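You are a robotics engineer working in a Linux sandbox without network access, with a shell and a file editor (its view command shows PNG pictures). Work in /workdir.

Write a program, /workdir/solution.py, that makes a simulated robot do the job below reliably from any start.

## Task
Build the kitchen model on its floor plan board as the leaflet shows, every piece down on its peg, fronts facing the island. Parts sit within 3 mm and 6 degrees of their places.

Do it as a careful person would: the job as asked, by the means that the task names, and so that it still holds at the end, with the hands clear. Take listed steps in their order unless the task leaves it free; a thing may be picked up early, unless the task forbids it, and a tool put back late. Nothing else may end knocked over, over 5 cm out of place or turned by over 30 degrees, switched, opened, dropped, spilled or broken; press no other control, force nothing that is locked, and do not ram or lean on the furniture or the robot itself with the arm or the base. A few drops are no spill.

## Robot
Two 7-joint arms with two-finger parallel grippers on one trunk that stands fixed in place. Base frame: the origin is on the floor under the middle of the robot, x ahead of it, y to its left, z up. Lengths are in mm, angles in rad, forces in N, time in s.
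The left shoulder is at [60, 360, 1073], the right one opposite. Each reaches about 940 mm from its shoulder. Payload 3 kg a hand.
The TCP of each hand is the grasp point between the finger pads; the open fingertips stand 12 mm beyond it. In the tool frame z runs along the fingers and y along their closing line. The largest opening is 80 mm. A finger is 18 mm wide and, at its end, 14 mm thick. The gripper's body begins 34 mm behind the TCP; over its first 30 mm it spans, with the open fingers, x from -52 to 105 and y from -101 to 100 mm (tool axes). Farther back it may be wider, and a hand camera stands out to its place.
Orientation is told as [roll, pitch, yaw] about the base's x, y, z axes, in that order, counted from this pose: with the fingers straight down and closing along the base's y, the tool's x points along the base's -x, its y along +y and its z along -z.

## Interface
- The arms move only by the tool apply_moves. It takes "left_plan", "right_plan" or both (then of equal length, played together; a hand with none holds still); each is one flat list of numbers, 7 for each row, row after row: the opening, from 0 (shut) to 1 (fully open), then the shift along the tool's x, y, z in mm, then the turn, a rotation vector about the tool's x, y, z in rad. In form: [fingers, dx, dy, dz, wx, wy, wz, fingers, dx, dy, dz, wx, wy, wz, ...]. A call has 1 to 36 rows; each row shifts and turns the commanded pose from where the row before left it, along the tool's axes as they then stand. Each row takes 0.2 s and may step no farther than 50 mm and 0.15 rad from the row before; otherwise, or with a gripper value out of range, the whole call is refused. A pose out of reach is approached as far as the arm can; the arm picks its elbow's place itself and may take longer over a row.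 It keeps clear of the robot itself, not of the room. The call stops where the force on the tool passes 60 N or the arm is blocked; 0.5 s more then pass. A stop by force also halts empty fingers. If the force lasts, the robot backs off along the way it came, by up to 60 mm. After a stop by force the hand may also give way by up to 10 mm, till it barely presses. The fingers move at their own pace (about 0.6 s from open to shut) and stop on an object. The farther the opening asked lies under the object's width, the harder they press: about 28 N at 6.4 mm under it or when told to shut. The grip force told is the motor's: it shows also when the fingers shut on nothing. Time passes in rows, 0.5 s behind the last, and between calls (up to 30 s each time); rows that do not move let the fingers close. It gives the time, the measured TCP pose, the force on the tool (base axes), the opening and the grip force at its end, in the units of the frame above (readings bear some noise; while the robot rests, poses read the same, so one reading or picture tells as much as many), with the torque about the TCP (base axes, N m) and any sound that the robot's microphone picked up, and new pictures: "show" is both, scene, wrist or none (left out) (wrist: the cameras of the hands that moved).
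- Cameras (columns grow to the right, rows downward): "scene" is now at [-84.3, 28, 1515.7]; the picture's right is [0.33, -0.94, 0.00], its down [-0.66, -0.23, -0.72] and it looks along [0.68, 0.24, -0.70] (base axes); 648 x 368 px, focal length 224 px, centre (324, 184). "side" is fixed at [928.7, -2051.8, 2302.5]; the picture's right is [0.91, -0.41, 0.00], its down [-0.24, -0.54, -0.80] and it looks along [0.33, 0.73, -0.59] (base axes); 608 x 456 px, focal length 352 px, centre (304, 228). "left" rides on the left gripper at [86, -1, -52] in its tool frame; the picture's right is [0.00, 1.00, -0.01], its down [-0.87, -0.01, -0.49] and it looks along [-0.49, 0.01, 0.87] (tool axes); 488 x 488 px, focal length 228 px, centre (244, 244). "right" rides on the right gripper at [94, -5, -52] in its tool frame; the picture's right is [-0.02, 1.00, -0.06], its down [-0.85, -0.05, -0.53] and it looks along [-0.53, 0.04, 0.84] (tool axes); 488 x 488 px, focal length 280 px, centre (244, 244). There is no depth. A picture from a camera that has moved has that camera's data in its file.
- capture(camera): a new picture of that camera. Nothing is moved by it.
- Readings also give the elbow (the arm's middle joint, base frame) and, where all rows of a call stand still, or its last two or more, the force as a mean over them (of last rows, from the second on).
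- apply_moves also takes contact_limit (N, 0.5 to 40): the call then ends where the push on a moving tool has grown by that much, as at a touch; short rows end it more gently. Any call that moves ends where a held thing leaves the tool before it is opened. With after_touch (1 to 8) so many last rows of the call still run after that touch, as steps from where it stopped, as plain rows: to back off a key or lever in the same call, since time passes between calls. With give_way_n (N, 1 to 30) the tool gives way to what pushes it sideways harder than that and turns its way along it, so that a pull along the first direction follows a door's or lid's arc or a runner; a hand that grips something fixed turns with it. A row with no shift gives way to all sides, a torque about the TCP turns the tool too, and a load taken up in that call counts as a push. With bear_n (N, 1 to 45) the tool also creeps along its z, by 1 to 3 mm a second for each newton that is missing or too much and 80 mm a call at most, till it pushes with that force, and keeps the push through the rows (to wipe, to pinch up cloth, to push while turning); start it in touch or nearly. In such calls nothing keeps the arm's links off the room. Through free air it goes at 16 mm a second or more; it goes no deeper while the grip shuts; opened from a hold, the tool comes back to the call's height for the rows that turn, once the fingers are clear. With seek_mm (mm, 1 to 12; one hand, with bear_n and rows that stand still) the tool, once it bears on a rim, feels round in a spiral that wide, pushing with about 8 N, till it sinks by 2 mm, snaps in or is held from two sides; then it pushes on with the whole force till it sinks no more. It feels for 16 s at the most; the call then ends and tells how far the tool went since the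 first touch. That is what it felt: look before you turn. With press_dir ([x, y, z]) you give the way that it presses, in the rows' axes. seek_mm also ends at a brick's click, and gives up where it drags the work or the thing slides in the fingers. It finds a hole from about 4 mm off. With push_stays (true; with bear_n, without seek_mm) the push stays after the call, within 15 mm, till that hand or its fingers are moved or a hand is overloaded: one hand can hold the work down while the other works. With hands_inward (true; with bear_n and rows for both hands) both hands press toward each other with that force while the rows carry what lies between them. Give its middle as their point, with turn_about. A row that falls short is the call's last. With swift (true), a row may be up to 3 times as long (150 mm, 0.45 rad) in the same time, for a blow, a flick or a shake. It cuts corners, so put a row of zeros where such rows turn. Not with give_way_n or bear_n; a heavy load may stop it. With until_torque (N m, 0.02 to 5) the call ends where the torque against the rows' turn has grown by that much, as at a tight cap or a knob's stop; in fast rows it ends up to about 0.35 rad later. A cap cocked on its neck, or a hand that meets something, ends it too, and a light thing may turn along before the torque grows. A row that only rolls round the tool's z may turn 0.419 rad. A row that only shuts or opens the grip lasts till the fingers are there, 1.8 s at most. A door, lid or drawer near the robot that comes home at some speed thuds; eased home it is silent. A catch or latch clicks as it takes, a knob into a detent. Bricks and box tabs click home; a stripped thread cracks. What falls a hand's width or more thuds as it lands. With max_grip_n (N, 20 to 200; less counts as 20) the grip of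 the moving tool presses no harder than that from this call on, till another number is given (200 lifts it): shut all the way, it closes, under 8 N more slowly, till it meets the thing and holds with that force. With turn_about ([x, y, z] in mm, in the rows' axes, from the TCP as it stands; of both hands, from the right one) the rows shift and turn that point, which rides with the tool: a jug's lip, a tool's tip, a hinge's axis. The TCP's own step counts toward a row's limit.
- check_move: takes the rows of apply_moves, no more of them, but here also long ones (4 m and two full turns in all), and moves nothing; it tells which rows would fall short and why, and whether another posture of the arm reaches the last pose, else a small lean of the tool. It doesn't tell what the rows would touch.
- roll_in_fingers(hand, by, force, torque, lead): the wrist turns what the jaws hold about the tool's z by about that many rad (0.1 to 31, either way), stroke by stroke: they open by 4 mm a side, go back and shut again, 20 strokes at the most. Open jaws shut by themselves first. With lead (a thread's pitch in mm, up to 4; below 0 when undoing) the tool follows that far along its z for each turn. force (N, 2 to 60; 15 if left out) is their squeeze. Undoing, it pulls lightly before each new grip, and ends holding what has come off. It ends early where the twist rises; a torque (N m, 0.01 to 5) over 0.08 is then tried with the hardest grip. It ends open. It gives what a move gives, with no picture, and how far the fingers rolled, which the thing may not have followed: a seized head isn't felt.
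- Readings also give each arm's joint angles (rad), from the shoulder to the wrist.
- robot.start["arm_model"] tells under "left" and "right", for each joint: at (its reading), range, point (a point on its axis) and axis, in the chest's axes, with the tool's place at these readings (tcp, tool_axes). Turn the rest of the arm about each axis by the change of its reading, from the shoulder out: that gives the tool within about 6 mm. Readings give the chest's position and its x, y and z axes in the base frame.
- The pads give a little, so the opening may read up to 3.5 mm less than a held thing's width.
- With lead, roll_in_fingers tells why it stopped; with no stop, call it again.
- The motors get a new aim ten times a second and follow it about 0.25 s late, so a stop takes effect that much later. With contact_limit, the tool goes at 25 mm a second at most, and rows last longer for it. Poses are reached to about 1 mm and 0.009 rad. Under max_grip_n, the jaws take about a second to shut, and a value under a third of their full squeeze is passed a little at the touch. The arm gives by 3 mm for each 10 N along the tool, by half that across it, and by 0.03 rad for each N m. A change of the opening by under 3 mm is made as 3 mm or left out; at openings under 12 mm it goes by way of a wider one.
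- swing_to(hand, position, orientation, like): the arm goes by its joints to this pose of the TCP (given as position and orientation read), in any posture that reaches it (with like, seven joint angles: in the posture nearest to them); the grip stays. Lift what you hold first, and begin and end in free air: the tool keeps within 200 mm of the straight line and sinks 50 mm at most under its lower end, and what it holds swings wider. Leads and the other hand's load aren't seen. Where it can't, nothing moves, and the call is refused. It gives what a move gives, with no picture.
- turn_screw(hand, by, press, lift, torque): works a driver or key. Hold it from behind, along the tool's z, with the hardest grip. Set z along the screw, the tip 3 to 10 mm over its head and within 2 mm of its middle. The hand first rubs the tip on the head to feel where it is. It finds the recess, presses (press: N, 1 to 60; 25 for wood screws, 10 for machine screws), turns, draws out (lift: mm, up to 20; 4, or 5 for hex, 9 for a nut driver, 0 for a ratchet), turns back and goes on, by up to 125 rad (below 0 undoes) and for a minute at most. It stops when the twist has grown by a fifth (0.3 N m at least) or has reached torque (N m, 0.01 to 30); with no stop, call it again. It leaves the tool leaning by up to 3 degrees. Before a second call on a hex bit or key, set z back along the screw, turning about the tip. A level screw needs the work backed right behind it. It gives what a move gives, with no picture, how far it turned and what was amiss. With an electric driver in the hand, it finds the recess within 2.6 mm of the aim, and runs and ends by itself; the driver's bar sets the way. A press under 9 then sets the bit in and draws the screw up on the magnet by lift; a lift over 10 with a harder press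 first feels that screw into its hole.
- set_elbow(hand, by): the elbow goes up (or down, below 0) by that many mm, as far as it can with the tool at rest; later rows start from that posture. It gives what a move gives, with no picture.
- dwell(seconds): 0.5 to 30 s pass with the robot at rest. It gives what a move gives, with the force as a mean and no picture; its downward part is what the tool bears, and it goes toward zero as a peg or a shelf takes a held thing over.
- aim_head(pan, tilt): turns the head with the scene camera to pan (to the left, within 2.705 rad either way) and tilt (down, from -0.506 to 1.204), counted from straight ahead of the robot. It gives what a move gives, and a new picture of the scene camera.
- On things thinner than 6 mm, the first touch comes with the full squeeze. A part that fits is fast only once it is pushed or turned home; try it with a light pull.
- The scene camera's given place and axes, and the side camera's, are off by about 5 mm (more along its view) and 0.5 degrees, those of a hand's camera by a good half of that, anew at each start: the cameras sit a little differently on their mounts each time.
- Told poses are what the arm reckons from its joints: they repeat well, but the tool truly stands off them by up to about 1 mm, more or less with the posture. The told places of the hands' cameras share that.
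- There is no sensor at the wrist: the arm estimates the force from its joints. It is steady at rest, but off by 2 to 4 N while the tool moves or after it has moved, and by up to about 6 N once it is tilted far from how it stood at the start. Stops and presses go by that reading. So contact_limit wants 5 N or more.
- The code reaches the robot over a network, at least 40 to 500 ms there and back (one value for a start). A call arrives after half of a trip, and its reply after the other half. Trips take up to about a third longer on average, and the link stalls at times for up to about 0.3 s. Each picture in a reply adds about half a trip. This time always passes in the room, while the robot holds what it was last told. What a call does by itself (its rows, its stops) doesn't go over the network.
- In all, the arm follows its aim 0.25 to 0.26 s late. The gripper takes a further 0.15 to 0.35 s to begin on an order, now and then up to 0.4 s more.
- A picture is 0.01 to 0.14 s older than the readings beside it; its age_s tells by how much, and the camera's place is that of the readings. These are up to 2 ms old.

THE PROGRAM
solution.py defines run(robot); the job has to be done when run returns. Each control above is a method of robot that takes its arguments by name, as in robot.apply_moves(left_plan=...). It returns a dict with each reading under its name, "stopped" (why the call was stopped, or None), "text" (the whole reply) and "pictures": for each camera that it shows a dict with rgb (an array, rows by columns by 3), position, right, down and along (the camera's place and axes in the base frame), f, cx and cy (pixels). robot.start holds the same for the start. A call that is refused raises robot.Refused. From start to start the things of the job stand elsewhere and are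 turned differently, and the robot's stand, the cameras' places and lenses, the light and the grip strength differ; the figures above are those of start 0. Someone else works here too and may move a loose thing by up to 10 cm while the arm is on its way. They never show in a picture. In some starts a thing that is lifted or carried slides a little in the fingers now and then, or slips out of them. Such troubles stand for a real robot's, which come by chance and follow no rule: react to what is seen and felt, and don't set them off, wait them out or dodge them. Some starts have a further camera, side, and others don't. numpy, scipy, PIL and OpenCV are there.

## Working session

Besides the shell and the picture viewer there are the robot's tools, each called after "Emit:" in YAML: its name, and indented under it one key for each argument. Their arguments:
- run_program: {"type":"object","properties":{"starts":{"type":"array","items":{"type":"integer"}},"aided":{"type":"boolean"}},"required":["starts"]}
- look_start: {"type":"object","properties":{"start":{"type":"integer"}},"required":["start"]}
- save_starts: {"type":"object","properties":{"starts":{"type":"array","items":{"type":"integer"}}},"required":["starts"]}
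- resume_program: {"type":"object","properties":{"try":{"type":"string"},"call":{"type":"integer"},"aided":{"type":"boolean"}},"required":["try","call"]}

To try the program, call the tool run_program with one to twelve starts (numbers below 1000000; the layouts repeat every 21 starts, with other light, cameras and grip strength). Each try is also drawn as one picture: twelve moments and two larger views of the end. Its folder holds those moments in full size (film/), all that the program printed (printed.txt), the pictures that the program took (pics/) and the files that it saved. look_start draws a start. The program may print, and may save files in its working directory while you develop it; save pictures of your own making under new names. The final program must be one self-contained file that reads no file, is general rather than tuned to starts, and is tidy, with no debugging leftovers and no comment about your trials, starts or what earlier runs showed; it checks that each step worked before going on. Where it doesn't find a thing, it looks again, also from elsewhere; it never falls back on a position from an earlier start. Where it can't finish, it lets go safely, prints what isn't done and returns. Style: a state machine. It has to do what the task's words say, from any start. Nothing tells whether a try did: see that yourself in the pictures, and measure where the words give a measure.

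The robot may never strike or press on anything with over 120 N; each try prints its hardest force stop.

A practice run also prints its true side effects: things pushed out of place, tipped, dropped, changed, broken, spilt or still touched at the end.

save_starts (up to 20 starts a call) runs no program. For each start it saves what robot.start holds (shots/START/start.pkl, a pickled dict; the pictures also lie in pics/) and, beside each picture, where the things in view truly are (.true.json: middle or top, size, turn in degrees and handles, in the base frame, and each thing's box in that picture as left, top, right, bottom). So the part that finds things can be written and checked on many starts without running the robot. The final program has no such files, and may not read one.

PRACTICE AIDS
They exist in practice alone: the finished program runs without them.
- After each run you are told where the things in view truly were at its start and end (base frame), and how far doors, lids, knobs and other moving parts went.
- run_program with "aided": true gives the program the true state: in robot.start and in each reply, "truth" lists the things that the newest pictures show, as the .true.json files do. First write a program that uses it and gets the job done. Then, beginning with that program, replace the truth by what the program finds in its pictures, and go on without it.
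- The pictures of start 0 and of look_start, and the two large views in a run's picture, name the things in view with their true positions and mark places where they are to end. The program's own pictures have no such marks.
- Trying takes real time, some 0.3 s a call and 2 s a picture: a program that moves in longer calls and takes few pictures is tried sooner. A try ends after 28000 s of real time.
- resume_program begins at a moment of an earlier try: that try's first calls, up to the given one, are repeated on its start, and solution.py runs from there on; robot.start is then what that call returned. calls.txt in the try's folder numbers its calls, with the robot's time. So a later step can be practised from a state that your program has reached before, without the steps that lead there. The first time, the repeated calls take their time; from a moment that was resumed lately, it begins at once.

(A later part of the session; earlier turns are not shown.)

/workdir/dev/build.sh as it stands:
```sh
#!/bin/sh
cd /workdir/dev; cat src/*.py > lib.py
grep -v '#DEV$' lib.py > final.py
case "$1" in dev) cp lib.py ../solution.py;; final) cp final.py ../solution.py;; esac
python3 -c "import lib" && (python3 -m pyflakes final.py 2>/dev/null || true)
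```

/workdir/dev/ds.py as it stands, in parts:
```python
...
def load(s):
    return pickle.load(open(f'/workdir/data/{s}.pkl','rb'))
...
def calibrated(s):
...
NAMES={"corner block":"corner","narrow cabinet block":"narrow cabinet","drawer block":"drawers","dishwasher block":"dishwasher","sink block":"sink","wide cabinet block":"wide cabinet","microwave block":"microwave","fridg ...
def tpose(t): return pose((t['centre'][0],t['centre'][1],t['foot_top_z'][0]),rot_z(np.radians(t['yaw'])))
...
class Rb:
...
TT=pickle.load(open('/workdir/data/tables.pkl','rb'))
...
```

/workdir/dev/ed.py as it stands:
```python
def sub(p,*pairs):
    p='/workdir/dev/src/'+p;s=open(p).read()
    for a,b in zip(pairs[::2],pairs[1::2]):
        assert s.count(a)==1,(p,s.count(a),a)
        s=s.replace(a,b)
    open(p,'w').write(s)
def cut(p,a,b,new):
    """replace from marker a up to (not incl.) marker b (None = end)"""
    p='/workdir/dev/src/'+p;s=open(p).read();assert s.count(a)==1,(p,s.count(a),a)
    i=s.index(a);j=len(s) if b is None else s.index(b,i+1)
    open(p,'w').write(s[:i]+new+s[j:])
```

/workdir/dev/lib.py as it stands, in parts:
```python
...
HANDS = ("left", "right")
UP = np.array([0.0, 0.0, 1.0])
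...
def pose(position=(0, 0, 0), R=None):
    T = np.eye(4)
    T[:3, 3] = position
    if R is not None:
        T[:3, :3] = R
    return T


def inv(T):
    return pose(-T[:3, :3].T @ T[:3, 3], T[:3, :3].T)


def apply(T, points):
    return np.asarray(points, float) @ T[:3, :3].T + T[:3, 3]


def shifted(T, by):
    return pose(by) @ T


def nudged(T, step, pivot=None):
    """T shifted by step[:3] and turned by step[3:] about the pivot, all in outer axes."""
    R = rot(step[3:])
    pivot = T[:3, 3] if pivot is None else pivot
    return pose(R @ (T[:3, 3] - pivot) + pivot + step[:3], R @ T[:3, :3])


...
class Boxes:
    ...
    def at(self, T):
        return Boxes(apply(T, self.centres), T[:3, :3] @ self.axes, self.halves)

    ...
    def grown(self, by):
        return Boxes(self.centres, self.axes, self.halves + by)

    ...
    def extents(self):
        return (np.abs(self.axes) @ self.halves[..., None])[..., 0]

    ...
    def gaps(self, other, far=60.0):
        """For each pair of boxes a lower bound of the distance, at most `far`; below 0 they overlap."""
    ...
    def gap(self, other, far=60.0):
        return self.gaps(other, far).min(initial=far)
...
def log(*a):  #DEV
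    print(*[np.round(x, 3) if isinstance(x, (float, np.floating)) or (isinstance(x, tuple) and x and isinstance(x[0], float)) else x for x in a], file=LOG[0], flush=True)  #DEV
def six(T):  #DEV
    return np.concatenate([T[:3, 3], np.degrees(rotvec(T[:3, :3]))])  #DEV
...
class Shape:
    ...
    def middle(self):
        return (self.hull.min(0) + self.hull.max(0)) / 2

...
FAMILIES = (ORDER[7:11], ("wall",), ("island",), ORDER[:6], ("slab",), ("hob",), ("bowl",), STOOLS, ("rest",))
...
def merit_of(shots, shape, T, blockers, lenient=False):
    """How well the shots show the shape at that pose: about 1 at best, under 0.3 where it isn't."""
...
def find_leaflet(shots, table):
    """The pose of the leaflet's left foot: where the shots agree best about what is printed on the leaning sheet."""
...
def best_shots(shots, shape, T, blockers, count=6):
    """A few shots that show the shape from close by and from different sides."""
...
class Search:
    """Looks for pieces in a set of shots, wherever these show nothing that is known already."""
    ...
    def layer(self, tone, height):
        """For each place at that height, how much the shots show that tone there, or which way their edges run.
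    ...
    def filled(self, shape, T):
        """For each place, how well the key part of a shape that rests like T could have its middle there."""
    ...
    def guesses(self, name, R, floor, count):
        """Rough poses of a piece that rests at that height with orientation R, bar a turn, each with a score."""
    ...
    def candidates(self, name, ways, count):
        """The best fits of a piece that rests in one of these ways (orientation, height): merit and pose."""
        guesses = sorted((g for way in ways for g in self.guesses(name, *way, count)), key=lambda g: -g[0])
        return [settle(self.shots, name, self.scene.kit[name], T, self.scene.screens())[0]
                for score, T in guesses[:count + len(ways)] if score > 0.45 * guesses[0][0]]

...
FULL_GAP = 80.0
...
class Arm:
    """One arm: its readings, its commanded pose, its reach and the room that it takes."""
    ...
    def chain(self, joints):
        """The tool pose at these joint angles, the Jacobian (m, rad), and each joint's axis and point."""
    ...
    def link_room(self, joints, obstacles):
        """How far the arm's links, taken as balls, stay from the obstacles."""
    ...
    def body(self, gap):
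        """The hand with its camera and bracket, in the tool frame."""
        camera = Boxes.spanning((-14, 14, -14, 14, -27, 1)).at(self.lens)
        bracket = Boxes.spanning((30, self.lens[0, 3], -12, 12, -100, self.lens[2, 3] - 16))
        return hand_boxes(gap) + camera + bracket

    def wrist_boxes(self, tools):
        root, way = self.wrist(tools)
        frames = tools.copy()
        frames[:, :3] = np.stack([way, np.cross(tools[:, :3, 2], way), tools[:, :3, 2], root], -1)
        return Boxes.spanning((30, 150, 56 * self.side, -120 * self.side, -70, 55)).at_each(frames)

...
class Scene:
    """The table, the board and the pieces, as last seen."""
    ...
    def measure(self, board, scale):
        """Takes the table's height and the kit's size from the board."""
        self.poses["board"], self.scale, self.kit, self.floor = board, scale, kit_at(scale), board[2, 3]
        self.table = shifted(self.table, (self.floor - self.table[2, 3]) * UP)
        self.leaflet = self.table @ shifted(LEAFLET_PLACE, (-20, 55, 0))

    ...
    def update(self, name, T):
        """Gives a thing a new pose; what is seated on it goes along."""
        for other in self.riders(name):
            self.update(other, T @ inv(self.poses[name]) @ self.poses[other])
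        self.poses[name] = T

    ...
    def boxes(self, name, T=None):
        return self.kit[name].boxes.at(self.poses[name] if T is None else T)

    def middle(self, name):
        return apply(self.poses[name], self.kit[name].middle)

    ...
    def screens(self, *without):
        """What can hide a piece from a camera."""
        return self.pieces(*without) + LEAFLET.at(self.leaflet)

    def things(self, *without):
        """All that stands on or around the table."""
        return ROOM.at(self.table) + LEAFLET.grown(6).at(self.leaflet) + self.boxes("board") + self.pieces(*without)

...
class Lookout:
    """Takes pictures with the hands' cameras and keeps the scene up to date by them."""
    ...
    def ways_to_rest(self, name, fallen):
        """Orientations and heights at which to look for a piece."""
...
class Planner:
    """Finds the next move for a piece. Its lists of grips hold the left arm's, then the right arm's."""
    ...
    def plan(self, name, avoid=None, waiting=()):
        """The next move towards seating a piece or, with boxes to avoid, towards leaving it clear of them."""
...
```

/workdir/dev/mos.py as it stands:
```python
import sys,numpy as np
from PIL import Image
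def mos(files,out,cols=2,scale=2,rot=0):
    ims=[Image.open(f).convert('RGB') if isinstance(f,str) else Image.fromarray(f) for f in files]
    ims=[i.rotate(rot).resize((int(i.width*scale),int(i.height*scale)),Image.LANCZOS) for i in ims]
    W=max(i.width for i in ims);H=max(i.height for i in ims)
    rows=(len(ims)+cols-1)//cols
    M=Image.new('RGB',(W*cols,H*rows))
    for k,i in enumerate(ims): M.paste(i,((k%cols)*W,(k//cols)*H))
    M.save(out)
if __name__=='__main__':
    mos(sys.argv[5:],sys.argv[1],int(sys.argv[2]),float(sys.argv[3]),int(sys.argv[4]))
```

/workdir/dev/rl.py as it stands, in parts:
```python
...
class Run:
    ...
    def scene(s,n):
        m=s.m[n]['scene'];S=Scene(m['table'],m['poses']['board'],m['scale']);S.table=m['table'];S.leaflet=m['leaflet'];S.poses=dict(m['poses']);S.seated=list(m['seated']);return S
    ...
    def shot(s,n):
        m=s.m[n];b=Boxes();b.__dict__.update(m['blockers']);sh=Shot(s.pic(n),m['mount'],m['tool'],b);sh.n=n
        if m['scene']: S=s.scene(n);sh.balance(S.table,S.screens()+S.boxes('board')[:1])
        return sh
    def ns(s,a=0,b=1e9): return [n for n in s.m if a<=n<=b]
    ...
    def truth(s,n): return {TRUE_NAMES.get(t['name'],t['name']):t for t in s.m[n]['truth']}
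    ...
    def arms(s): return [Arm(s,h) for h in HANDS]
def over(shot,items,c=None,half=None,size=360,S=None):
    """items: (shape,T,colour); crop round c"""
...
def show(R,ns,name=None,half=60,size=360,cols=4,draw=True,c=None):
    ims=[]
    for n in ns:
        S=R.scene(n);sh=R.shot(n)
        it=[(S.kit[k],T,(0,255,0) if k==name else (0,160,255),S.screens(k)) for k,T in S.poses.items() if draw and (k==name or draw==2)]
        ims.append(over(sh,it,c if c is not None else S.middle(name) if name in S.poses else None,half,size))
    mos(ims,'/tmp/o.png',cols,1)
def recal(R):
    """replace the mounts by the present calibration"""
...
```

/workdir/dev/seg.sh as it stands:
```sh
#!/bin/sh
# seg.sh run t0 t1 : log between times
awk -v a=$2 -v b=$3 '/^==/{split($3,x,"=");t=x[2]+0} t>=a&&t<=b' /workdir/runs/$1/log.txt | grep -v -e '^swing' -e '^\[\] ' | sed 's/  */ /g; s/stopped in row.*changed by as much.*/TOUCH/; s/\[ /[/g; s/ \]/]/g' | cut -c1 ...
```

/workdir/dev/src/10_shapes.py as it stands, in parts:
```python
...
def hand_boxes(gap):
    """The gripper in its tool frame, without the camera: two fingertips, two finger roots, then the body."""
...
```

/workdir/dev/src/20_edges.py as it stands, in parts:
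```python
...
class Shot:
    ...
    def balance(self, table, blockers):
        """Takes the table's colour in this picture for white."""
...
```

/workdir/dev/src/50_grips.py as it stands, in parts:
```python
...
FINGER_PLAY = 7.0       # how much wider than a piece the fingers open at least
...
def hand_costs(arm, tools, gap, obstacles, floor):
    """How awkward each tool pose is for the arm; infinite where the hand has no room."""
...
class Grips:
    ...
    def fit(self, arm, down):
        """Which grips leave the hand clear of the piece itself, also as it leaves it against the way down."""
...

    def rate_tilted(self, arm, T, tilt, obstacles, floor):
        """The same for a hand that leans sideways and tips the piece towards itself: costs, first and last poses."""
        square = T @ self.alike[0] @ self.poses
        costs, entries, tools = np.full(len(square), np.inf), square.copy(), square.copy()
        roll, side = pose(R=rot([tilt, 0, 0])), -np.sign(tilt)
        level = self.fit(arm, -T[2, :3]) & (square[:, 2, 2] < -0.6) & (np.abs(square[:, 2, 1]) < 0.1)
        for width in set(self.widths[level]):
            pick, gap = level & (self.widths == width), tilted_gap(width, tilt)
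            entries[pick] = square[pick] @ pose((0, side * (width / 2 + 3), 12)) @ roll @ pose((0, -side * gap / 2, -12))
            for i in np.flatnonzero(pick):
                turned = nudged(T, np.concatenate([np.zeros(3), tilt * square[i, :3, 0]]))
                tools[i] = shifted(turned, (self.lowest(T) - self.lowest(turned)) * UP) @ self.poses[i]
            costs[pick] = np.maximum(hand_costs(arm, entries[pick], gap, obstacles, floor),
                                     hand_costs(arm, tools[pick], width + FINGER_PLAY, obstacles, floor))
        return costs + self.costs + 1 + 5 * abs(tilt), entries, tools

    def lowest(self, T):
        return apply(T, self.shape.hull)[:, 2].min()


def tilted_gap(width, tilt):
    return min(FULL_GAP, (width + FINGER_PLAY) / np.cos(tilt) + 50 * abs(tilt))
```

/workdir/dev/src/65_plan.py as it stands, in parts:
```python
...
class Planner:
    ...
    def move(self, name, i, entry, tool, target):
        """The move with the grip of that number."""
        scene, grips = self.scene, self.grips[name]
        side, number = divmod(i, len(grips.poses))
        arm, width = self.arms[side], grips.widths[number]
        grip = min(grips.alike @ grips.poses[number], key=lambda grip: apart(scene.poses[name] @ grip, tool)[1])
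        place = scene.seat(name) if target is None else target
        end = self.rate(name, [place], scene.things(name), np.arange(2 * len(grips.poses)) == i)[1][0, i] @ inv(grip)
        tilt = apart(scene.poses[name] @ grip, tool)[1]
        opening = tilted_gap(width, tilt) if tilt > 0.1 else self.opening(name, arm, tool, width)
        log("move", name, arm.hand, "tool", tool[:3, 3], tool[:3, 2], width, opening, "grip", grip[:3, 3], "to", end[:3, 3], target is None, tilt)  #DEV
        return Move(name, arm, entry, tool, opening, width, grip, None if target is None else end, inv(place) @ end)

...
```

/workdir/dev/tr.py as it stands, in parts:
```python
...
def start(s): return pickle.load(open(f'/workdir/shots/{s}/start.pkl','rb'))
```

```bash
cd /workdir/dev; python3 - <<'E'
from ed import *
cut('50_grips.py','    def rate_tilted(',None,'''    def rate_tilted(self, arm, T, tilt, obstacles, floor):
        """The same for a hand that leans sideways and tips the piece towards itself: costs, first and last poses.

        At the first pose the hand is wide open, with its upper finger just behind the piece's far edge.
        """
        square = T @ self.poses
        costs, entries, tools = np.full(len(square), np.inf), square.copy(), square.copy()
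        usable = self.fit(arm, -T[2, :3]) & (square[:, 2, 2] < -0.6) & (np.abs(square[:, 2, 1]) < 0.1)
        piece, hand, pads = self.shape.boxes.at(T), arm.body(FULL_GAP), hand_boxes(FULL_GAP - 22)[:2].grown(-5)
        for i in np.flatnonzero(usable):
            turned = nudged(T, np.concatenate([np.zeros(3), tilt * np.cross(square[i, :3, 1], UP)]))
            tools[i] = shifted(turned, (self.lowest(T) - self.lowest(turned)) * UP) @ self.poses[i]
            side = np.sign(tools[i, 2, 1])
            edge = np.max(side * apply(inv(tools[i]) @ T, self.shape.hull)[:, 1])
            entries[i] = tools[i] @ pose((0, side * max(0, edge + 4 - FULL_GAP / 2), 0))
            usable[i] = hand.at(entries[i]).gap(piece, 5) > 3 and pads.at(entries[i]).gap(piece, 5) < 0
        if usable.any():
            costs[usable] = np.maximum(hand_costs(arm, entries[usable], FULL_GAP, obstacles, floor), hand_costs(
                arm, tools[usable], self.widths[usable].max() + FINGER_PLAY, obstacles, floor))
        return costs + self.costs + 1 + 5 * abs(tilt), entries, tools

    def lowest(self, T):
        return apply(T, self.shape.hull)[:, 2].min()
''')
sub('65_plan.py','opening = tilted_gap(width, tilt) if tilt > 0.1 else','opening = FULL_GAP if tilt > 0.1 else')
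E
sh build.sh; cat t11.py | head -60; cat par.sh rf.sh; awk '/^==/{split($3,x,"=");t=x[2]+0} t>=339&&t<=460' ../runs/013_start10/log.txt | grep -e ^swing -e ^move -e TROUBLE -e ^sight | cut -c1-230
```

```text
from ds import *
def scene_of(s):
    d=load(s);B,sc,m=pickle.load(open(f'/workdir/data/cal{s}.pkl','rb'))
    S=Scene(TT[s],B,sc);S.poses=pickle.load(open(f'/workdir/data/poses{s}.pkl','rb'));S.leaflet=pickle.load(open(f'/workdir/data/leaf{s}.pkl','rb'))
    for n,T in true_poses(d['truth'].values(),sc).items():
        if n in ORDER[:-2] or n=='rest': T[2,3]=S.floor;S.poses[n]=T
    arms=[Arm(Rb(d),h) for h in HANDS]
    for a in arms:
        q=np.array([0,-0.87,0,2.13,0,1.89,0.]);a.joints=a.track(q,a.sweep(a.chain(q)[0],a.home),Boxes())[-1];a.aim=a.tool=a.home
    return S,arms
if __name__=='__main__':
  LOG[0]=open('/tmp/t11_%s.log'%sys.argv[1],'w')
  for s in [int(x) for x in sys.argv[1:]]:
    S,arms=scene_of(s);P=Planner(S,arms);out=[];t=time.time();log('=====',s)
    for k in range(45):
        if len(S.seated)==17: break
        n=ORDER[len(S.seated)]
        if n=='wall' and face_down(S.poses[n]): S.poses[n]=S.seat(n);S.seated.append(n);continue
        m=P.next_move()
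        out+=['x']*len(P.setbacks);P.setbacks=[]
        if not m: out.append(n.upper()+'!!');S.poses[n]=S.seat(n);S.seated.append(n);continue
        tl=apart(m.entry,m.tool)[0]>.01
        if m.target is None: S.poses[n]=S.seat(n);S.seated.append(n);out+=[n[:4]+'~']*int(tl)
        else: S.poses[m.name]=m.target;out.append(m.name[:4]+'~'*int(tl)+('' if m.name==n else '<'+n[:3]))
    print(s,k,round(time.time()-t),' '.join(out),flush=True)
#!/bin/sh
export OMP_NUM_THREADS=1 OPENBLAS_NUM_THREADS=1
(timeout 570 python3 $1 1 2 3 4 5 6 7 8 9 10 > /tmp/a.txt 2>&1 &  timeout 570 python3 $1 12 13 14 15 16 17 18 19 20 21 > /tmp/b.txt 2>&1; wait); cat /tmp/a.txt /tmp/b.txt | grep -v '^  File "/nix' | cut -c1-${2:-400}
grep -h -A1 "=====\|rehearsal" /tmp/t11_1.log /tmp/t11_12.log | grep -v "^route\|^--" | sed 's/\.[0-9]*//g;s/rehearsal fails//;s/infeasible//' | tr '\n' ' ' | tr -s ' ' | sed 's/=====/\n/g' | grep '\[' | cut -c1-250
move drawers left tool [423.63 453.15 785.26] [ 0.  0. -1.] 28.151 45.151 grip [ 0.    0.   38.66] to [644.81 143.67 757.85] True 0.0
swing left [-0.31 -0.77  0.16  1.86  0.13  2.05 -0.13] [-0.28 -0.76  0.15  1.85  0.12  2.05 -0.11] [0.73 0.01] t: 349.3
sight drawers [-0.08  0.25  0.    0.    0.    0.83] tool [  0.42  -0.31 -97.64  -0.17  -0.     0.94]
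TROUBLE GRASP the left arm was stopped (stopped in row 2 (left hand): the force on the tool changed by as much as was asked; the commanded pose now lies on the row's line, as far along as the tool got)
swing left [-0.31 -0.83  0.03  2.9   0.01  0.94 -1.91] [-0.3  -0.83  0.03  2.9   0.01  0.93 -1.91] [0.41 0.01] t: 379.6
move drawers left tool [422.98 452.35 785.14] [ 0.21  0.15 -0.97] 28.151 45.151 grip [ 0.91  0.   38.55] to [643.27 144.89 757.85] True 0.0
swing left [-0.28 -0.45  0.39  2.81 -0.04  0.7   1.13] [-0.32 -0.42  0.41  2.82 -0.05  0.67  1.14] [0.38 0.  ] t: 390.9
swing left [ 0.06 -0.39 -0.    2.81 -0.31  0.7   1.33] [ 0.04 -0.39  0.01  2.81 -0.3   0.7   1.31] [0.53 0.  ] t: 392.5
sight drawers [ 0.08 -0.06  0.    0.    0.    0.11] tool [ 25.08  -0.41 -96.15  -0.25  -0.1    0.08]
swing left [-0.07 -0.17 -0.27  2.91 -0.63  0.17 -2.26] [-0.11 -0.15 -0.26  2.91 -0.69  0.16 -2.21] [0.24 0.  ] t: 402.5
swing left [-0.39 -0.18  0.1   2.93 -0.38  0.14 -2.43] [-0.42 -0.15  0.1   2.93 -0.48  0.13 -2.37] [0.6  0.01] t: 404.1
swing left [-0.7  -0.18  0.48  2.95 -0.14  0.11 -2.61] [-0.73 -0.18  0.51  2.95 -0.12  0.1  -2.62] [0.64 0.  ] t: 405.8
TROUBLE GRASP the left arm was stopped (stopped in row 5 (left hand): the arm was blocked (forearm on something outside); the commanded pose is now the measured one)
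swing left [-0.43 -0.44  0.58  2.81 -0.49  0.51 -1.15] [-0.5  -0.4   0.63  2.81 -0.57  0.49 -1.09] [0.52 0.  ] t: 421.7
swing left [-0.15 -0.38  0.28  2.79 -0.7   0.58 -1.01] [-0.23 -0.34  0.34  2.79 -0.76  0.56 -0.96] [0.32 0.  ] t: 423.2
swing left [ 0.12 -0.32 -0.02  2.77 -0.9   0.65 -0.86] [ 0.1  -0.32  0.01  2.77 -0.9   0.64 -0.87] [0.52 0.  ] t: 424.9
move drawers left tool [424.35 453.44 785.14] [-0.21 -0.15 -0.97] 28.151 45.151 grip [-0.91  0.   38.55] to [643.26 144.29 757.85] True 0.0
sight drawers [-0.55  0.08  0.    0.    0.    0.28] tool [-26.65  -0.43 -95.21   0.08  -0.01   0.31]
TROUBLE GRASP the left arm was stopped (stopped in row 2 (left hand): the force on the tool changed by as much as was asked; the commanded pose now lies on the row's line, as far along as the tool got)
```

```bash
cd /workdir/dev; cat > a.py <<'E'
from rl import *
import lib
R=Run('013_start10');S=R.scene(217);arms=R.arms();a=arms[0]
print({k:apply(inv(S.table),S.middle(k))[:2].round().tolist() for k in S.poses}, six(S.table))
from ds import TT
print(six(TT[10]), R.start['chest position'])
print('shoulder',apply(inv(S.table),a.shoulder))
q=np.array([-0.73,-0.18,0.51,2.95,-0.12,0.1,-2.62]);T,_,ax,pts=a.chain(q);print(apply(inv(S.table),pts).round(),apply(inv(S.table),T[:3,3]),a.link_room(q,S.things()),a.model['range'])
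P=Planner(S,arms);m=P.plan('drawers');print(a.body(m.opening).at(m.entry).gaps(S.things('drawers')).min(1),a.wrist_boxes(m.entry[None]).gap(S.things()))
show(R,[217,246,278,R.ns(302,320)[0]],'drawers',half=150,size=400,draw=2)
E
python3 a.py
```

```text
{'board': [-62.0, -12.0], 'microwave': [110.0, 134.0], 'fridge': [132.0, 225.0], 'oven': [-113.0, 207.0], 'pantry': [-244.0, 113.0], 'island': [-105.0, -345.0], 'slab': [-268.0, -269.0], 'hob': [-126.0, -195.0], 'bowl': [-271.0, -86.0], 'left stool': [-71.0, -432.0], 'right stool': [-61.0, 280.0], 'rest': [13.0, 257.0], 'wall': [228.0, -431.0], 'corner': [-1.0, 90.0], 'narrow cabinet': [1.0, 56.0], 'drawers': [-198.0, 349.0], 'dishwasher': [-205.0, -282.0], 'sink': [-246.0, -357.0], 'wide cabinet': [-228.0, -133.0]} [645.28 118.88 746.59   0.     0.     4.04]
[645.04 116.1  745.     0.     0.     3.49] [-0.1, -0.1, 1072.9]
shoulder [-566.97  281.61  326.31]
[[-567.  282.  326.]
 [-567.  282.  326.]
 [-612.  247.  637.]
 [-531.  259.  650.]
 [-329.  320.  319.]
 [-329.  320.  319.]
 [-219.  335.  236.]] [-196.16  348.47  139.68] 100.26877208236948 [[-2.86  2.86]
 [-1.73  1.73]
 [-2.86  2.86]
 [ 0.1   3.04]
 [-2.86  2.86]
 [-0.58  3.12]
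 [-3.65  2.08]]
route drawers 0.642 2.491
move drawers left tool [423.63 453.15 785.26] [ 0.  0. -1.] 28.151 45.151 grip [ 0.    0.   38.66] to [644.81 143.67 757.85] True 0.0
[60.   60.   60.   60.   28.7  22.83 60.   60.   60.   58.24 60.  ] 60.0
```

```bash
cd /workdir/dev; sh seg.sh 013_start10 74 258 200 | grep -e wall | cut -c1-200; sh seg.sh 013_start10 630 850 200 | grep -e wall | cut -c1-160 | head -40; cat t17.py
```

```text
TROUBLE CHOOSE no hand can get the wall to its peg
 refit wall 1 0.445 0.583 [-2.39 -17.08 2.54 -16.77 0.14 -0.03]
 review wall 0.445 [4.61 -0.45 2.72 0.01 0.05 -0.] False
TROUBLE CHOOSE no hand can get the wall to its peg
 refit wall 2 0.33 0.492 [-4.1 -46.71 10.16 -33.01 1.64 12.19]
 review wall 0.492 [-8.19 -46.28 9.82 -32.91 2.1 12.32] False
TROUBLE CHOOSE no hand can get the wall to its peg
 refit wall 1 0.408 0.715 [-9.83 -10.92 2.11 -12.67 -4.12 19.57]
 review wall 0.715 [-11.38 -9.95 1.51 -11.5 -2.34 21.13] False
TROUBLE CHOOSE no hand can get the wall to its peg
 refit wall 2 0.208 0.527 [0.12 28.31 7.67 17.15 6.33 -26.44]
 review wall 0.527 [4.08 24.01 7.65 15.2 2.72 -29.29] False
TROUBLE CHOOSE no hand can get the wall to its peg
 refit wall 3 0.266 0.329 [16.5 9.63 1.98 4.35 -6.86 13.52]
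 review wall 0.266 [2.11 -0.64 0.4 -0.22 -1.1 -0.6] False
['wall'] [[0.4, 0.35, 0.22, 0.2, 0.17]]
 refit wall 2 0.428 0.481 [-3.29 -4.31 16.28 -3. 2.32 -0.22]
 certain? wall [694.84 -32.75 772.53 5.28 -129.38 -123.26] 0.413 0.0 0.0
found ['wall'] unsure [] missing []
 ERR wall [290.2 -513.5 -32.5] yaw 35.3 tilt 92.8 0
TROUBLE CHOOSE no hand can get the wall to its peg
 refit wall 6 0.163 0.231 [3.38 17.12 5.15 15.93 -1.96 -1.57]
 review wall 0.163 [-0.63 0.01 0.5 0.01 -0.48 0.02] False
['wall'] [[0.48, 0.25, 0.2, 0.18]]
 refit wall 1 0.51 0.531 [-0.84 0.27 -1.92 0.19 0.99 -0.18]
 certain? wall [461.14 444.81 756.09 0. 0. 114.77] 0.492 0.0 0.0
found ['wall'] unsure [] missing []
 ERR wall [65.1 -83.4 10.8] yaw -33.2 tilt 0.0 0
route wall 0.797 0.018
move wall left tool [467.1 447.56 842.17] [0. -0. -1.] 28.151 45.151 grip [0. -6.57 86.08] to [662.58 179.09 757.85] True 0.0
 presence wall 0.214 183 1.0
doubt wall 0.214
sight wall [-0.48 0.16 0. 0. 0. -0.32] tool [-0.21 -0.68 -40.23 -0.23 -0.11 -0.26]
 ERR wall [65.2 -84. 10.8] yaw -33.6 tilt 0.0 0
 refit wall 6 0.013 0.052 [8.93 -0.62 -2.83 -1.47 -1.15 0.07]
 review wall 0.013 [-1.62 -0.52 0. 0. 0. 1.04] False
['wall'] [[0.45, 0.3, 0.3]]
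 refit wall 6 0.808 0.835 [0.24 -0.18 -0.96 -0.04 -0.22 -0.12]
 certain? wall [398.32 525.49 746.59 0. 0. 148.12] 0.803 0.0 0.0
found ['wall'] unsure [] missing []
from rl import *
import resource,lib
lib.LOG[0]=open('/tmp/t17.log','w')
def mem(t): print(t,resource.getrusage(0).ru_maxrss//1024,round(time.process_time(),1))
mem('start');R=Run(sys.argv[1]);ns=R.ns()[16:39];shots=[R.shot(n) for n in ns];mem('shots')
S=R.scene(ns[0]);L=Lookout(S,R.arms());P=Planner(S,L.arms);mem('planner');S.leaflet=find_leaflet(shots,S.table);mem('leaflet');f=L.find(shots,False);mem('find')
P.next_move();mem('plan')
T={}
for n in ns: T.update(R.truth(n))
print(len(f),{k:(S.middle(k)-T[k]['centre']).round(1).tolist() for k in f if k in T and np.abs(S.middle(k)-T[k]['centre']).max()>1.2})
```

```bash
cd /workdir/dev; sh seg.sh 013_start10 70 257 200 | grep -e wall | cut -c1-160; cat > a.py <<'E'
from rl import *
import lib
R=Run('013_start10');S=R.scene(525);T=S.poses['wall'];ns=R.ns()[16:39];shots=[R.shot(n) for n in ns]
S0=R.scene(169)
b=best_shots(shots,S.kit['wall'],T,S0.screens('wall'),8)
print([(s.n,round(merit_of([s],S.kit['wall'],T,S0.screens('wall')),2)) for s in b],merit_of(b,S.kit['wall'],T,S0.screens('wall')))
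b2=best_shots([R.shot(n) for n in R.ns(60,166)],S.kit['wall'],S0.poses['wall'],S0.screens('wall'),4)
mos([over(s,[(S.kit['wall'],T,(0,255,0),S0.screens('wall'))],S.middle('wall'),110,300) for s in b[:6]]+[over(s,[(S.kit['wall'],S0.poses['wall'],(0,255,0),S0.screens('wall'))],S0.middle('wall'),200,300) for s in b2],'/tmp/o.png',5,1)
E
python3 a.py
```

```text
['wall'] [[0.22, 0.19]]
 refit wall 6 0.233 0.238 [1.07 -2.61 -0.28 -1.17 -0.42 1.56]
 certain? wall [466.15 -323.62 752.17 58.59 -57.29 -69.97] 0.217 0.0 0.0
found ['microwave', 'fridge', 'oven', 'pantry', 'wall', 'island', 'corner', 'narrow cabinet', 'drawers', 'dishwasher', 'sink', 'wide cabinet', 'slab', 'hob', 'b
['wall'] [[0.24, 0.24]]
 refit wall 2 0.236 0.425 [-4.66 -12.71 -0.29 1.2 0.21 1.26]
 certain? wall [898.87 -244.88 750.89 90.83 -1.89 7.58] 0.425 0.0 0.0
found ['wall', 'corner', 'narrow cabinet', 'drawers', 'dishwasher', 'sink', 'wide cabinet'] unsure ['drawers'] missing []Traceback (most recent call last):
  File "/workdir/dev/a.py", line 4, in <module>
    S0=R.scene(169)
  File "/workdir/dev/rl.py", line 14, in scene
    m=s.m[n]['scene'];S=Scene(m['table'],m['poses']['board'],m['scale']);S.table=m['table'];S.leaflet=m['leaflet'];S.poses=dict(m['poses']);S.seated=list(m['seated']);return S
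      ~~~^^^
KeyError: 169
```

```bash
cd /workdir/dev; sed -i 's/R.scene(169)/R.scene(R.ns(168)[0])/' a.py; python3 a.py
```

```text
[(77, np.float64(0.0)), (92, np.float64(0.1)), (86, np.float64(0.04)), (80, np.float64(0.0)), (65, np.float64(0.02)), (83, np.float64(0.0)), (74, np.float64(0.0)), (68, np.float64(0.04))] 0.031863233537460595
```

View /tmp/o.png

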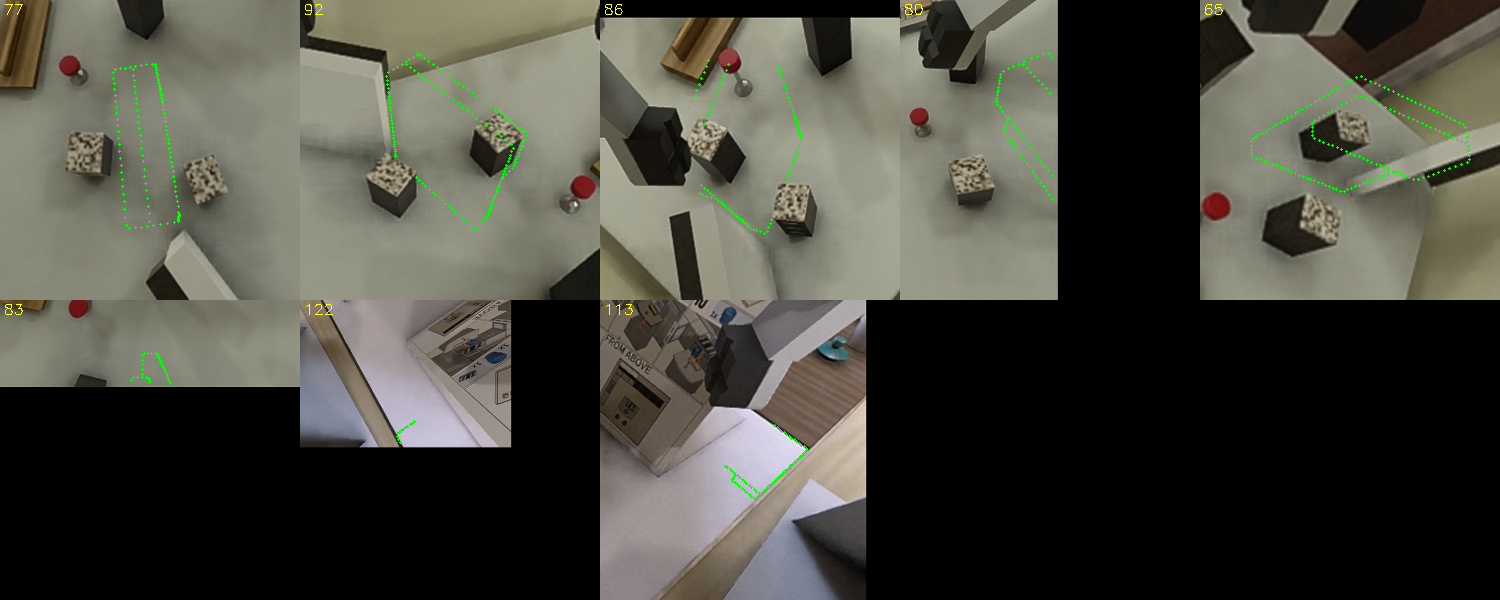

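```bash
cd /workdir/dev; cat t10.py; cat ds.py | head -70; ls ../runs
```

```text
from ds import *
from mos import mos
ims=[]
for s in [int(x) for x in sys.argv[1:]] or SS:
    d=calibrated(s);t=time.time();L=find_leaflet(d['shots'],TT[s]);print(s,six(inv(TT[s])@L)[[0,1,5]],round(time.time()-t,1))
    pickle.dump(L,open(f'/workdir/data/leaf{s}.pkl','wb'))
    y,z=np.meshgrid(np.arange(60,-540,-2.),np.arange(380,-30,-2.));g=apply(L,np.stack([0*y,y,z],-1)@LEAFLET.axes[0].T);V=[]
    for sh in d['shots']:
        x=sample(sh.channel('colour'),sh.project(g));x[sample(sh.free,sh.project(g))<1]=np.nan;V.append(x)
    im=np.uint8(np.nan_to_num(np.nanmedian(V,0))).copy();cv2.rectangle(im,(30,27),(250,190),(0,255,0));ims.append(im)
mos(ims,'/tmp/o.png',5,1)
from lib import *
import pickle
def load(s):
    return pickle.load(open(f'/workdir/data/{s}.pkl','rb'))
SS=[*range(1,11),*range(12,22)]
def calibrated(s):
    d=load(s)
    mounts={h:np.zeros(6) for h in HANDS}
    shots=[Shot(l['pic'],mounts[l['h']],l['tool'],hand_boxes(80)[:5].grown(2.5).at(l['tool'])) for l in d['log']]
    import os
    f=f'/workdir/data/cal{s}.pkl'
    if os.path.exists(f):
        B,sc,m=pickle.load(open(f,'rb'))
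        for h in HANDS: mounts[h][:]=m[h]
    else:
        t=d['truth']['floor plan board']
        B,sc=fit_board(shots,tpose(t),t['size'][0]/270,Boxes(),(4,3,2,1.5,1.5),list(mounts.values()))
        dz=t['foot_top_z'][0]-B[2,3];B=shifted(B,dz*UP)
        for h in HANDS:
            sh=[x for x,l in zip(shots,d['log']) if l['h']==h][-1]
            mounts[h][:3]+=sh.told[:3,:3].T@UP*dz
        pickle.dump((B,sc,mounts),open(f,'wb'))
    d.update(shots=shots,board=B,scale=sc,mounts=mounts)
    return d
def crop(shot,c,half,size=240):
    """virtual camera looking at c, upright"""
    e=shot.eye;z=unit(c-e);x=unit(np.cross(z,UP));y=np.cross(z,x)
    u=(np.arange(size)+.5-size/2)/(size/2)*half
    P=c+u[None,:,None]*x+u[:,None,None]*y
    px=shot.project(P).astype(np.float32)
    return cv2.remap(shot.rgb,px,None,cv2.INTER_CUBIC)
NAMES={"corner block":"corner","narrow cabinet block":"narrow cabinet","drawer block":"drawers","dishwasher block":"dishwasher","sink block":"sink","wide cabinet block":"wide cabinet","microwave block":"microwave","fridge block":"fridge","oven block":"oven","pantry block":"pantry","cupboard wall block":"wall","island block":"island","model island slab":"slab","hob block":"hob","model bowl piece":"bowl","model stool piece":"stool","peg rest":"rest","floor plan board":"board"}
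def tpose(t): return pose((t['centre'][0],t['centre'][1],t['foot_top_z'][0]),rot_z(np.radians(t['yaw'])))
def tbox(t):
    w,dd,h=t['size']; return Boxes.spanning((-w/2,w/2,-dd/2,dd/2,0,h)).at(tpose(t))
class Rb:
    def __init__(s,d): s.start=d['start'];s.d=d
    def capture(s,camera): return dict(pictures={camera:s.pic(camera)})
    def pic(s,h):
        l=[l for l in s.d['log'] if l['h']==h][0]
        R = Rotation.from_euler("xyz", s.start[h + "_orientation"]).as_matrix() @ FINGERS_DOWN
        T=pose(s.start[h+'_position'],R)@inv(l['tool']);p=dict(l['pic'])
        p['position']=apply(T,p['position'])
        for k in('right','down','along'):p[k]=T[:3,:3]@p[k]
        return p
TT=pickle.load(open('/workdir/data/tables.pkl','rb'))
def true_poses(truth,sc):
    P={};st=list(STOOLS)
    for t in truth:
        n=NAMES.get(t['name'])
        if n is None or t['tilt']>5: continue
        T=tpose(t)
        if n=='wall': T=T@pose((0,7*sc,0))
        if n=='stool':
            if not st: continue
            n=st.pop()
        P[n]=T
    return P
def reshot(d):
    s=Shot.__new__(Shot);s.__dict__.update(d);s._channels={};s._likeness={};s.white=np.percentile(s.rgb[::8, ::8], 60, axis=(0, 1));b=Boxes();b.__dict__.update(d['blockers']);s.blockers=b;return s
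def runlog(name):
    d=pickle.load(open(f'/workdir/runs/{name}/log.pkl','rb'));d['shots']=[(t,reshot(s)) for t,s in d['shots']];return d
003_start12
004_start12
005_start1
005_start13
005_start14
006_start12
007_start14
008_start0
008_start1
008_start10
008_start2
008_start3
008_start4
008_start5
008_start6
008_start7
008_start8
008_start9
009_start11
009_start12
009_start13
009_start15
009_start16
009_start17
009_start18
009_start19
009_start20
009_start21
010_start10
010_start17
011_start17
012_start16
012_start17
012_start6
013_start0
013_start10
013_start17
013_start18
013_start19
013_start2
013_start4
013_start6
013_start7
```

```bash
cd /workdir/dev; cat > sv.py <<'E'
"""surveys: name -> shots, empty scene, arms, truth"""
from rl import *
import ds,lib
def survey(k):
    if k.isdigit():
        s=int(k);d=ds.calibrated(s);S=Scene(ds.TT[s],d['board'],d['scale']);S.leaflet=pickle.load(open(f'/workdir/data/leaf{s}.pkl','rb'))
        shots=[x.balance(S.table,S.screens()+S.boxes('board')[:1]) for x in d['shots']]
        return shots,S,[Arm(ds.Rb(d),h) for h in HANDS],{ds.NAMES.get(n):t for n,t in d['truth'].items()}
    R=Run(k);B,sc=recal(R);ns=R.ns()[16:39];shots=[R.shot(n) for n in ns];S=R.scene(ns[0]);S.measure(B,sc);S.leaflet=find_leaflet(shots,S.table);T={}
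    for n in ns: T.update(R.truth(n))
    return shots,S,R.arms(),T
ALL=[str(s) for s in ds.SS]+['012_start16','012_start17']+[f'013_start{s}' for s in (0,2,4,6,7,10,17,18,19)]
E
cat > t21.py <<'E'
from sv import *
lib.LOG[0]=open('/dev/null','w')
for k in ALL[int(sys.argv[1])::2] if len(sys.argv[1])==1 else sys.argv[1:]:
    shots,S,arms,T=survey(k);L=Lookout(S,arms);se=Search(shots,S);c=np.array(T['wall']['centre']);sh=S.kit['wall']
    for n in FAMILIES[0]:
        if n in T: S.poses[n]=ds.tpose(T[n])
    G=sorted((g for way in L.ways_to_rest('wall',False) for g in se.guesses('wall',*way,2)),key=lambda g:-g[0])
    ok=lambda P:np.linalg.norm(apply(P,sh.middle)-c)<12
    C=se.candidates('wall',L.ways_to_rest('wall',False),2)
    print(k,'tilt',T['wall']['tilt'],'guess',[round(float(max([g[0] for g in G if ok(g[1])==w],default=0)),2) for w in (1,0)],'merit',[round(float(max([g[0] for g in C if ok(g[1])==w],default=0)),2) for w in (1,0)],flush=True)
E
cat > p2.sh <<'E'
#!/bin/sh
export OMP_NUM_THREADS=1 OPENBLAS_NUM_THREADS=1
(timeout 570 python3 $1 0 > /tmp/a.txt 2>&1 &  timeout 570 python3 $1 1 > /tmp/b.txt 2>&1; wait); cat /tmp/a.txt /tmp/b.txt | cut -c1-${2:-300}
E
time sh p2.sh t21.py
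```

```text
1 tilt 98 guess [0.54, 0.44] merit [0.86, 0.47]
3 tilt 0 guess [0.47, 0.35] merit [0.81, 0.37]
5 tilt 86 guess [0.45, 0.32] merit [0.87, 0.06]
7 tilt 0 guess [0.43, 0.36] merit [0.8, 0.21]
9 tilt 0 guess [0.55, 0.44] merit [0.76, 0.22]
12 tilt 0 guess [0.54, 0.36] merit [0.9, 0.18]
14 tilt 87 guess [0.6, 0.43] merit [0.85, 0.03]
16 tilt 0 guess [0.56, 0.38] merit [0.88, 0.38]
18 tilt 0 guess [0.53, 0.49] merit [0.76, 0.23]
20 tilt 87 guess [0.61, 0.31] merit [0.86, 0.09]
012_start16 tilt 0 guess [0.5, 0.4] merit [0.87, 0.36]
013_start0 tilt 0 guess [0.53, 0.36] merit [0.87, 0.39]
013_start4 tilt 0 guess [0.5, 0.43] merit [0.92, 0.24]
013_start7 tilt 0 guess [0.5, 0.37] merit [0.8, 0.2]
013_start17 tilt 0 guess [0.54, 0.42] merit [0.9, 0.38]
013_start19 tilt 0 guess [0.53, 0.37] merit [0.76, 0.3]
2 tilt 0 guess [0.52, 0.34] merit [0.75, 0.26]
4 tilt 0 guess [0.41, 0.35] merit [0.9, 0.33]
6 tilt 0 guess [0.55, 0.37] merit [0.78, 0.3]
8 tilt 78 guess [0.4, 0.32] merit [0.7, 0.19]
10 tilt 0 guess [0.0, 0.37] merit [0.0, 0.23]
13 tilt 78 guess [0.51, 0.32] merit [0.83, 0.01]
15 tilt 0 guess [0.47, 0.37] merit [0.83, 0.22]
17 tilt 0 guess [0.53, 0.38] merit [0.86, 0.36]
19 tilt 0 guess [0.58, 0.39] merit [0.72, 0.26]
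21 tilt 98 guess [0.4, 0.37] merit [0.85, 0.27]
012_start17 tilt 0 guess [0.55, 0.4] merit [0.91, 0.39]
013_start2 tilt 0 guess [0.54, 0.41] merit [0.74, 0.18]
013_start6 tilt 0 guess [0.51, 0.4] merit [0.74, 0.18]
013_start10 tilt 0 guess [0.0, 0.44] merit [0.0, 0.23]
013_start18 tilt 0 guess [0.57, 0.42] merit [0.8, 0.23]
real	3m45.218s
user	7m6.024s
sys	0m0.996s
```

```bash
cd /workdir/dev; cat > a.py <<'E'
from sv import *
for k in ('10','013_start10','18','2'):
    shots,S,arms,T=survey(k);se=Search(shots,S);sh=S.kit['wall'];P=ds.tpose(T['wall'])@pose((0,7*S.scale,0));box=sh.key[0].at(P)
    i=np.unravel_index(np.linalg.norm(se.grid[...,:2]-box.centres[0,:2],axis=2).argmin(),se.grid.shape[:2]);j=(i[0]+60,i[1]+60)
    print(k,se.filled(sh,P)[j],[se.layer('dark',box.centres[0,2]+s*box.extents()[0,2])[j] for s in (-.55,.85,1)])
E
python3 a.py
```

```text
10 0.1963057 [np.float32(0.10715498), np.float32(0.9206954), np.float32(0.92198884)]
013_start10 0.32066905 [np.float32(0.15774284), np.float32(0.97895515), np.float32(0.9753804)]
18 0.90335697 [np.float32(0.9873251), np.float32(0.9876423), np.float32(0.98768055)]
2 0.84486747 [np.float32(0.71133465), np.float32(0.9057414), np.float32(0.8223023)]
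```

```bash
cd /workdir/dev; python3 - <<'E'
import glob,re
for d in sorted(glob.glob('/workdir/runs/013_*')):
    H={}
    for l in open(d+'/log.txt'):
        if l.startswith('== CHOOSE'): break
        m=re.match(r'  certain\? (.*) \[.*\] (\S+) (\S+) (\S+)',l)
        if m: H.setdefault(m[1],[]).append(tuple(round(float(x),2) for x in m.groups()[1:]))
    print(d[-7:],'; '.join(k[:5]+' '+' '.join('%.2f/%.2f/%.1f'%x for x in v) for k,v in H.items() if any(x[0]<.35 or (k not in('wall','island','corner','slab','hob','bowl','left stool','right stool') and (x[2]<=.9 or x[1]<=.45)) for x in v)))
E
```

```text
_start0 
start10 wall 0.22/0.00/0.0 0.42/0.00/0.0; narro 0.73/0.14/0.3 0.90/0.69/1.0 0.90/0.69/1.0 0.90/0.69/1.0; drawe 0.81/0.67/0.6 0.85/0.67/0.6 0.82/0.66/0.6 0.87/0.63/1.0; sink 0.74/0.30/0.4 0.88/0.76/1.0 0.88/0.76/1.0 0.88/0.76/1.0
start17 
start18 micro 0.83/0.72/0.8 0.79/0.73/0.9 0.85/0.83/1.0 0.85/0.83/1.0; oven 0.84/0.81/0.2 0.85/0.80/0.2 0.80/0.79/0.2 0.69/0.79/0.2; pantr 0.78/0.00/0.0 0.72/0.00/0.0 0.72/0.00/0.0 0.71/0.00/0.0; wide  0.81/0.00/0.0 1.02/0.83/1.0
start19 
_start2 pantr 0.61/0.53/0.7 0.59/0.46/1.0; drawe 0.44/0.00/0.0 0.45/0.00/0.0 0.43/0.00/0.0 0.59/0.04/1.0
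_start4 drawe 0.82/0.00/0.0 0.85/0.47/0.2 0.85/0.39/0.2 0.85/0.41/0.4; wide  0.70/0.04/0.1 0.82/0.71/0.7 0.94/0.79/1.0 0.94/0.79/1.0
_start6 micro 0.88/0.00/0.0 0.89/0.00/0.0 0.86/0.00/0.0 0.88/0.00/0.0; oven 0.74/0.86/0.4 0.88/0.90/1.0 0.88/0.90/1.0 0.88/0.90/1.0; narro 0.92/0.44/1.0 1.04/0.59/1.0 1.04/0.59/1.0; dishw 0.91/0.82/0.9 0.95/0.89/1.0 0.95/0.89/1.0; sink 0.73/0.37/0.7 0.76/0.37/0.7 0.89/0.52/1.0
_start7 
```

```bash
cd /workdir/dev; python3 sm.py '013_start2' 280 1500 210 | head -40
```

```text
##### 013_start2
81 SEARCH L23 unsure [pantry, drawers] missing [] L4 unsure [drawers] missing [] L3 found [corner, narrow cabinet, drawers, dishwasher, sink, wide cabinet] unsure [drawers] missing [] L3 found [corner, narrow c
281 #164 corner L E#171[corn 3.4 -4.5 -0.3 y-1 t0/0] ~#177 H [ 2.5 -0.9 0.9] E#177[corn 2.7 0.5 1.0 y0 t1/0] E#180[corn 2.7 -0.7 1.2 y-0 t0/1] (0.3,0.1:0.9) E#186[corn 2.5 -0.5 0.1 y-0 t0/0]
330 #186 microwave L>tbl E#190[micr 2.2 0.9 0.2 y-1 t0/0] E#194[micr 2.8 0.8 0.2 y-0 t0/0] E#199[micr 1.9 -0.7 0.2 y0 t0/1] E#202[micr 2.2 -0.7 -0.3 y0 t0/1] E#207[micr 1.9 -1.3 0.2 y-1 t0/0]
360 #207 pantry L>tbl E#211[pant 2.4 -0.8 0.2 y-2 t0/0] E#215[pant 3.0 -1.1 0.2 y-1 t0/0] E#224[pant -0.8 -1.8 -0.2 y0 t0/0]
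393 #229 narrow cabinet L E#236[narr 2.4 2.0 -0.3 y2 t0/0] E#242[narr 0.5 2.7 0.2 y1 t0/0] ~#245 L [ 2.3 -2. 1. ] E#248[narr 0.6 2.6 0.8 y0 t0/0] ~#251 L [ 2.4 -3.1 0.3] ~#254 H [ 1.1 -1.8 0.2] E#254[narr 0.4 1
446 #264 fridge L>tbl
482 #285 oven L>tbl E#293[oven 1.0 -2.1 0.2 y0 t0/0] E#299[oven 2.0 -1.5 0.1 y0 t0/0] E#302[oven 1.6 -2.3 -0.1 y0 t0/0] E#307[oven 0.5 -1.7 0.2 y-1 t0/0]
520 #307 drawers L>tbl E#321[draw 2.1 1.3 -0.2 y-0 t0/0] E#324[draw 2.3 0.1 -0.4 y-0 t0/0]
560 SEARCH L7 found [drawers] unsure [] missing []
593 #351 drawers L E#359[draw -2.6 -0.8 -0.3 y-2 t0/0] ~#366 H [ 1.4 -0.5 0.7] (0.0,-0.2:6.7) (-1.2,0.1:8.3) MOVED#374[narrow cabinet 0 2 1 y0 t4] (1.7,0.2:6.7) MOVED#378[narrow cabinet 0 -1 -1 y0 t0] E#383[boa
663 #388 dishwasher L E#392[dish 0.9 -2.0 -0.3 y-1 t0/0] E#396[dish 5.1 -6.5 -0.3 y-0 t0/0] E#402[dish 7.0 0.1 -0.3 y-0 t0/0] E#405[dish 7.7 0.2 -0.2 y0 t0/0] E#405[boar 1.8 -1.6 -0.4 y0 t0/0] (-0.4,-0.1:6.3) E
721 #424 sink L E#428[sink -0.8 -1.8 -0.3 y-1 t0/0] E#432[sink -1.8 -3.4 -0.3 y-0 t0/0] ~#438 H [ 1.6 -1.6 0.8] E#438[sink 1.9 -0.8 0.8 y0 t1/0] E#441[boar 1.1 -1.8 -0.4 y-0 t0/0] (0.1,0.2:0.4) E#447[sink 2.7 -
760 #447 wide cabinet L E#451[wide 0.8 -1.7 -0.3 y-1 t0/0] E#455[wide 1.1 -4.4 -0.3 y-1 t0/0] ~#461 H [ 1.7 -1.6 0.8] E#461[wide 2.8 -0.5 0.9 y-1 t1/0] E#461[boar 0.7 -1.7 -0.4 y-0 t0/0] E#464[wide 2.2 -0.2 2.1
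815 #487 left stool L>tbl ~#502 H [-7.3 6.7 17.8] E#502[boar 1.8 -1.9 -0.4 y0 t0/0] E#505[boar 1.8 -1.9 -0.4 y0 t0/0]
851 #510 wall L ?#518 drawers 0.256
863 SEARCH L7 found [] unsure [] missing []
891 #539 wall L ?#547 narrow cabinet 0.163 (0.2,0.1:-0.0)
930 SEARCH L7 found [] unsure [] missing []
960 #581 microwave L E#588[micr 1.8 -2.0 0.2 y-0 t0/0] ~#597 L [-1.8 -0.7 -2.2] E#600[micr 0.2 -2.5 0.4 y-0 t0/0] ~#603 L [-1.4 -0.4 -1.3] E#609[micr 1.0 -2.4 0.4 y-0 t0/0] (0.2,-0.1:0.4) E#614[micr -0.1 -2.0 0
1010 #614 fridge L E#617[frid 0.5 -1.8 0.2 y-1 t0/0] E#621[frid 0.7 -2.9 0.2 y-1 t0/0] (0.6,-0.0:-0.0)
1047 #637 oven L ?#640 wide cabinet 0.363
1054 SEARCH L7 found [] unsure [] missing []
1090 #664 oven L E#671[oven 0.6 -2.4 0.2 y-0 t0/0] E#676[oven 0.2 -2.6 1.2 y0 t0/0] E#679[oven 0.3 -2.2 0.0 y0 t0/0] (-0.3,0.1:0.4) E#684[oven 0.2 -2.1 0.7 y-0 t0/0]
1126 #684 pantry L ?#687 sink 0.155 E#687[pant 2.8 -1.0 0.7 y-3 t0/0]
1131 SEARCH L6 found [] unsure [] missing []
1158 #705 pantry L E#708[pant 2.9 -1.0 0.7 y-3 t0/0] E#712[pant 2.9 -1.3 0.7 y-2 t0/0] ?#718 fridge 0.342 E#718[pant 1.1 -2.6 0.8 y0 t0/0] ?#721 fridge 0.379 E#721[pant 0.6 -2.6 -0.1 y0 t0/0] (0.1,0.5:0.4) E#73
1200 SEARCH L7 found [] unsure [] missing [] !!#751 CHOOSE no hand can get the narrow cabinet to its peg
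1228 SEARCH L7 found [] unsure [] missing [] !!#772 CHOOSE no hand can get the narrow cabinet to its peg
1256 SEARCH L7 found [] unsure [] missing [] !!#794 CHOOSE no hand can get the narrow cabinet to its peg
1293 SEARCH L7 found [] unsure [] missing [] !!#815 CHOOSE no hand can get the narrow cabinet to its peg
1325 SEARCH L7 found [] unsure [] missing [] !!#836 CHOOSE no hand can get the narrow cabinet to its peg
1356 SEARCH L7 found [] unsure [] missing [] !!#857 CHOOSE no hand can get the narrow cabinet to its peg
1390 SEARCH L7 found [] unsure [] missing [] !!#878 CHOOSE no hand can get the narrow cabinet to its peg
1424 SEARCH L7 found [] unsure [] missing [] !!#899 CHOOSE no hand can get the narrow cabinet to its peg
1457 SEARCH L7 found [] unsure [] missing [] !!#923 CHOOSE no hand can get the narrow cabinet to its peg
```

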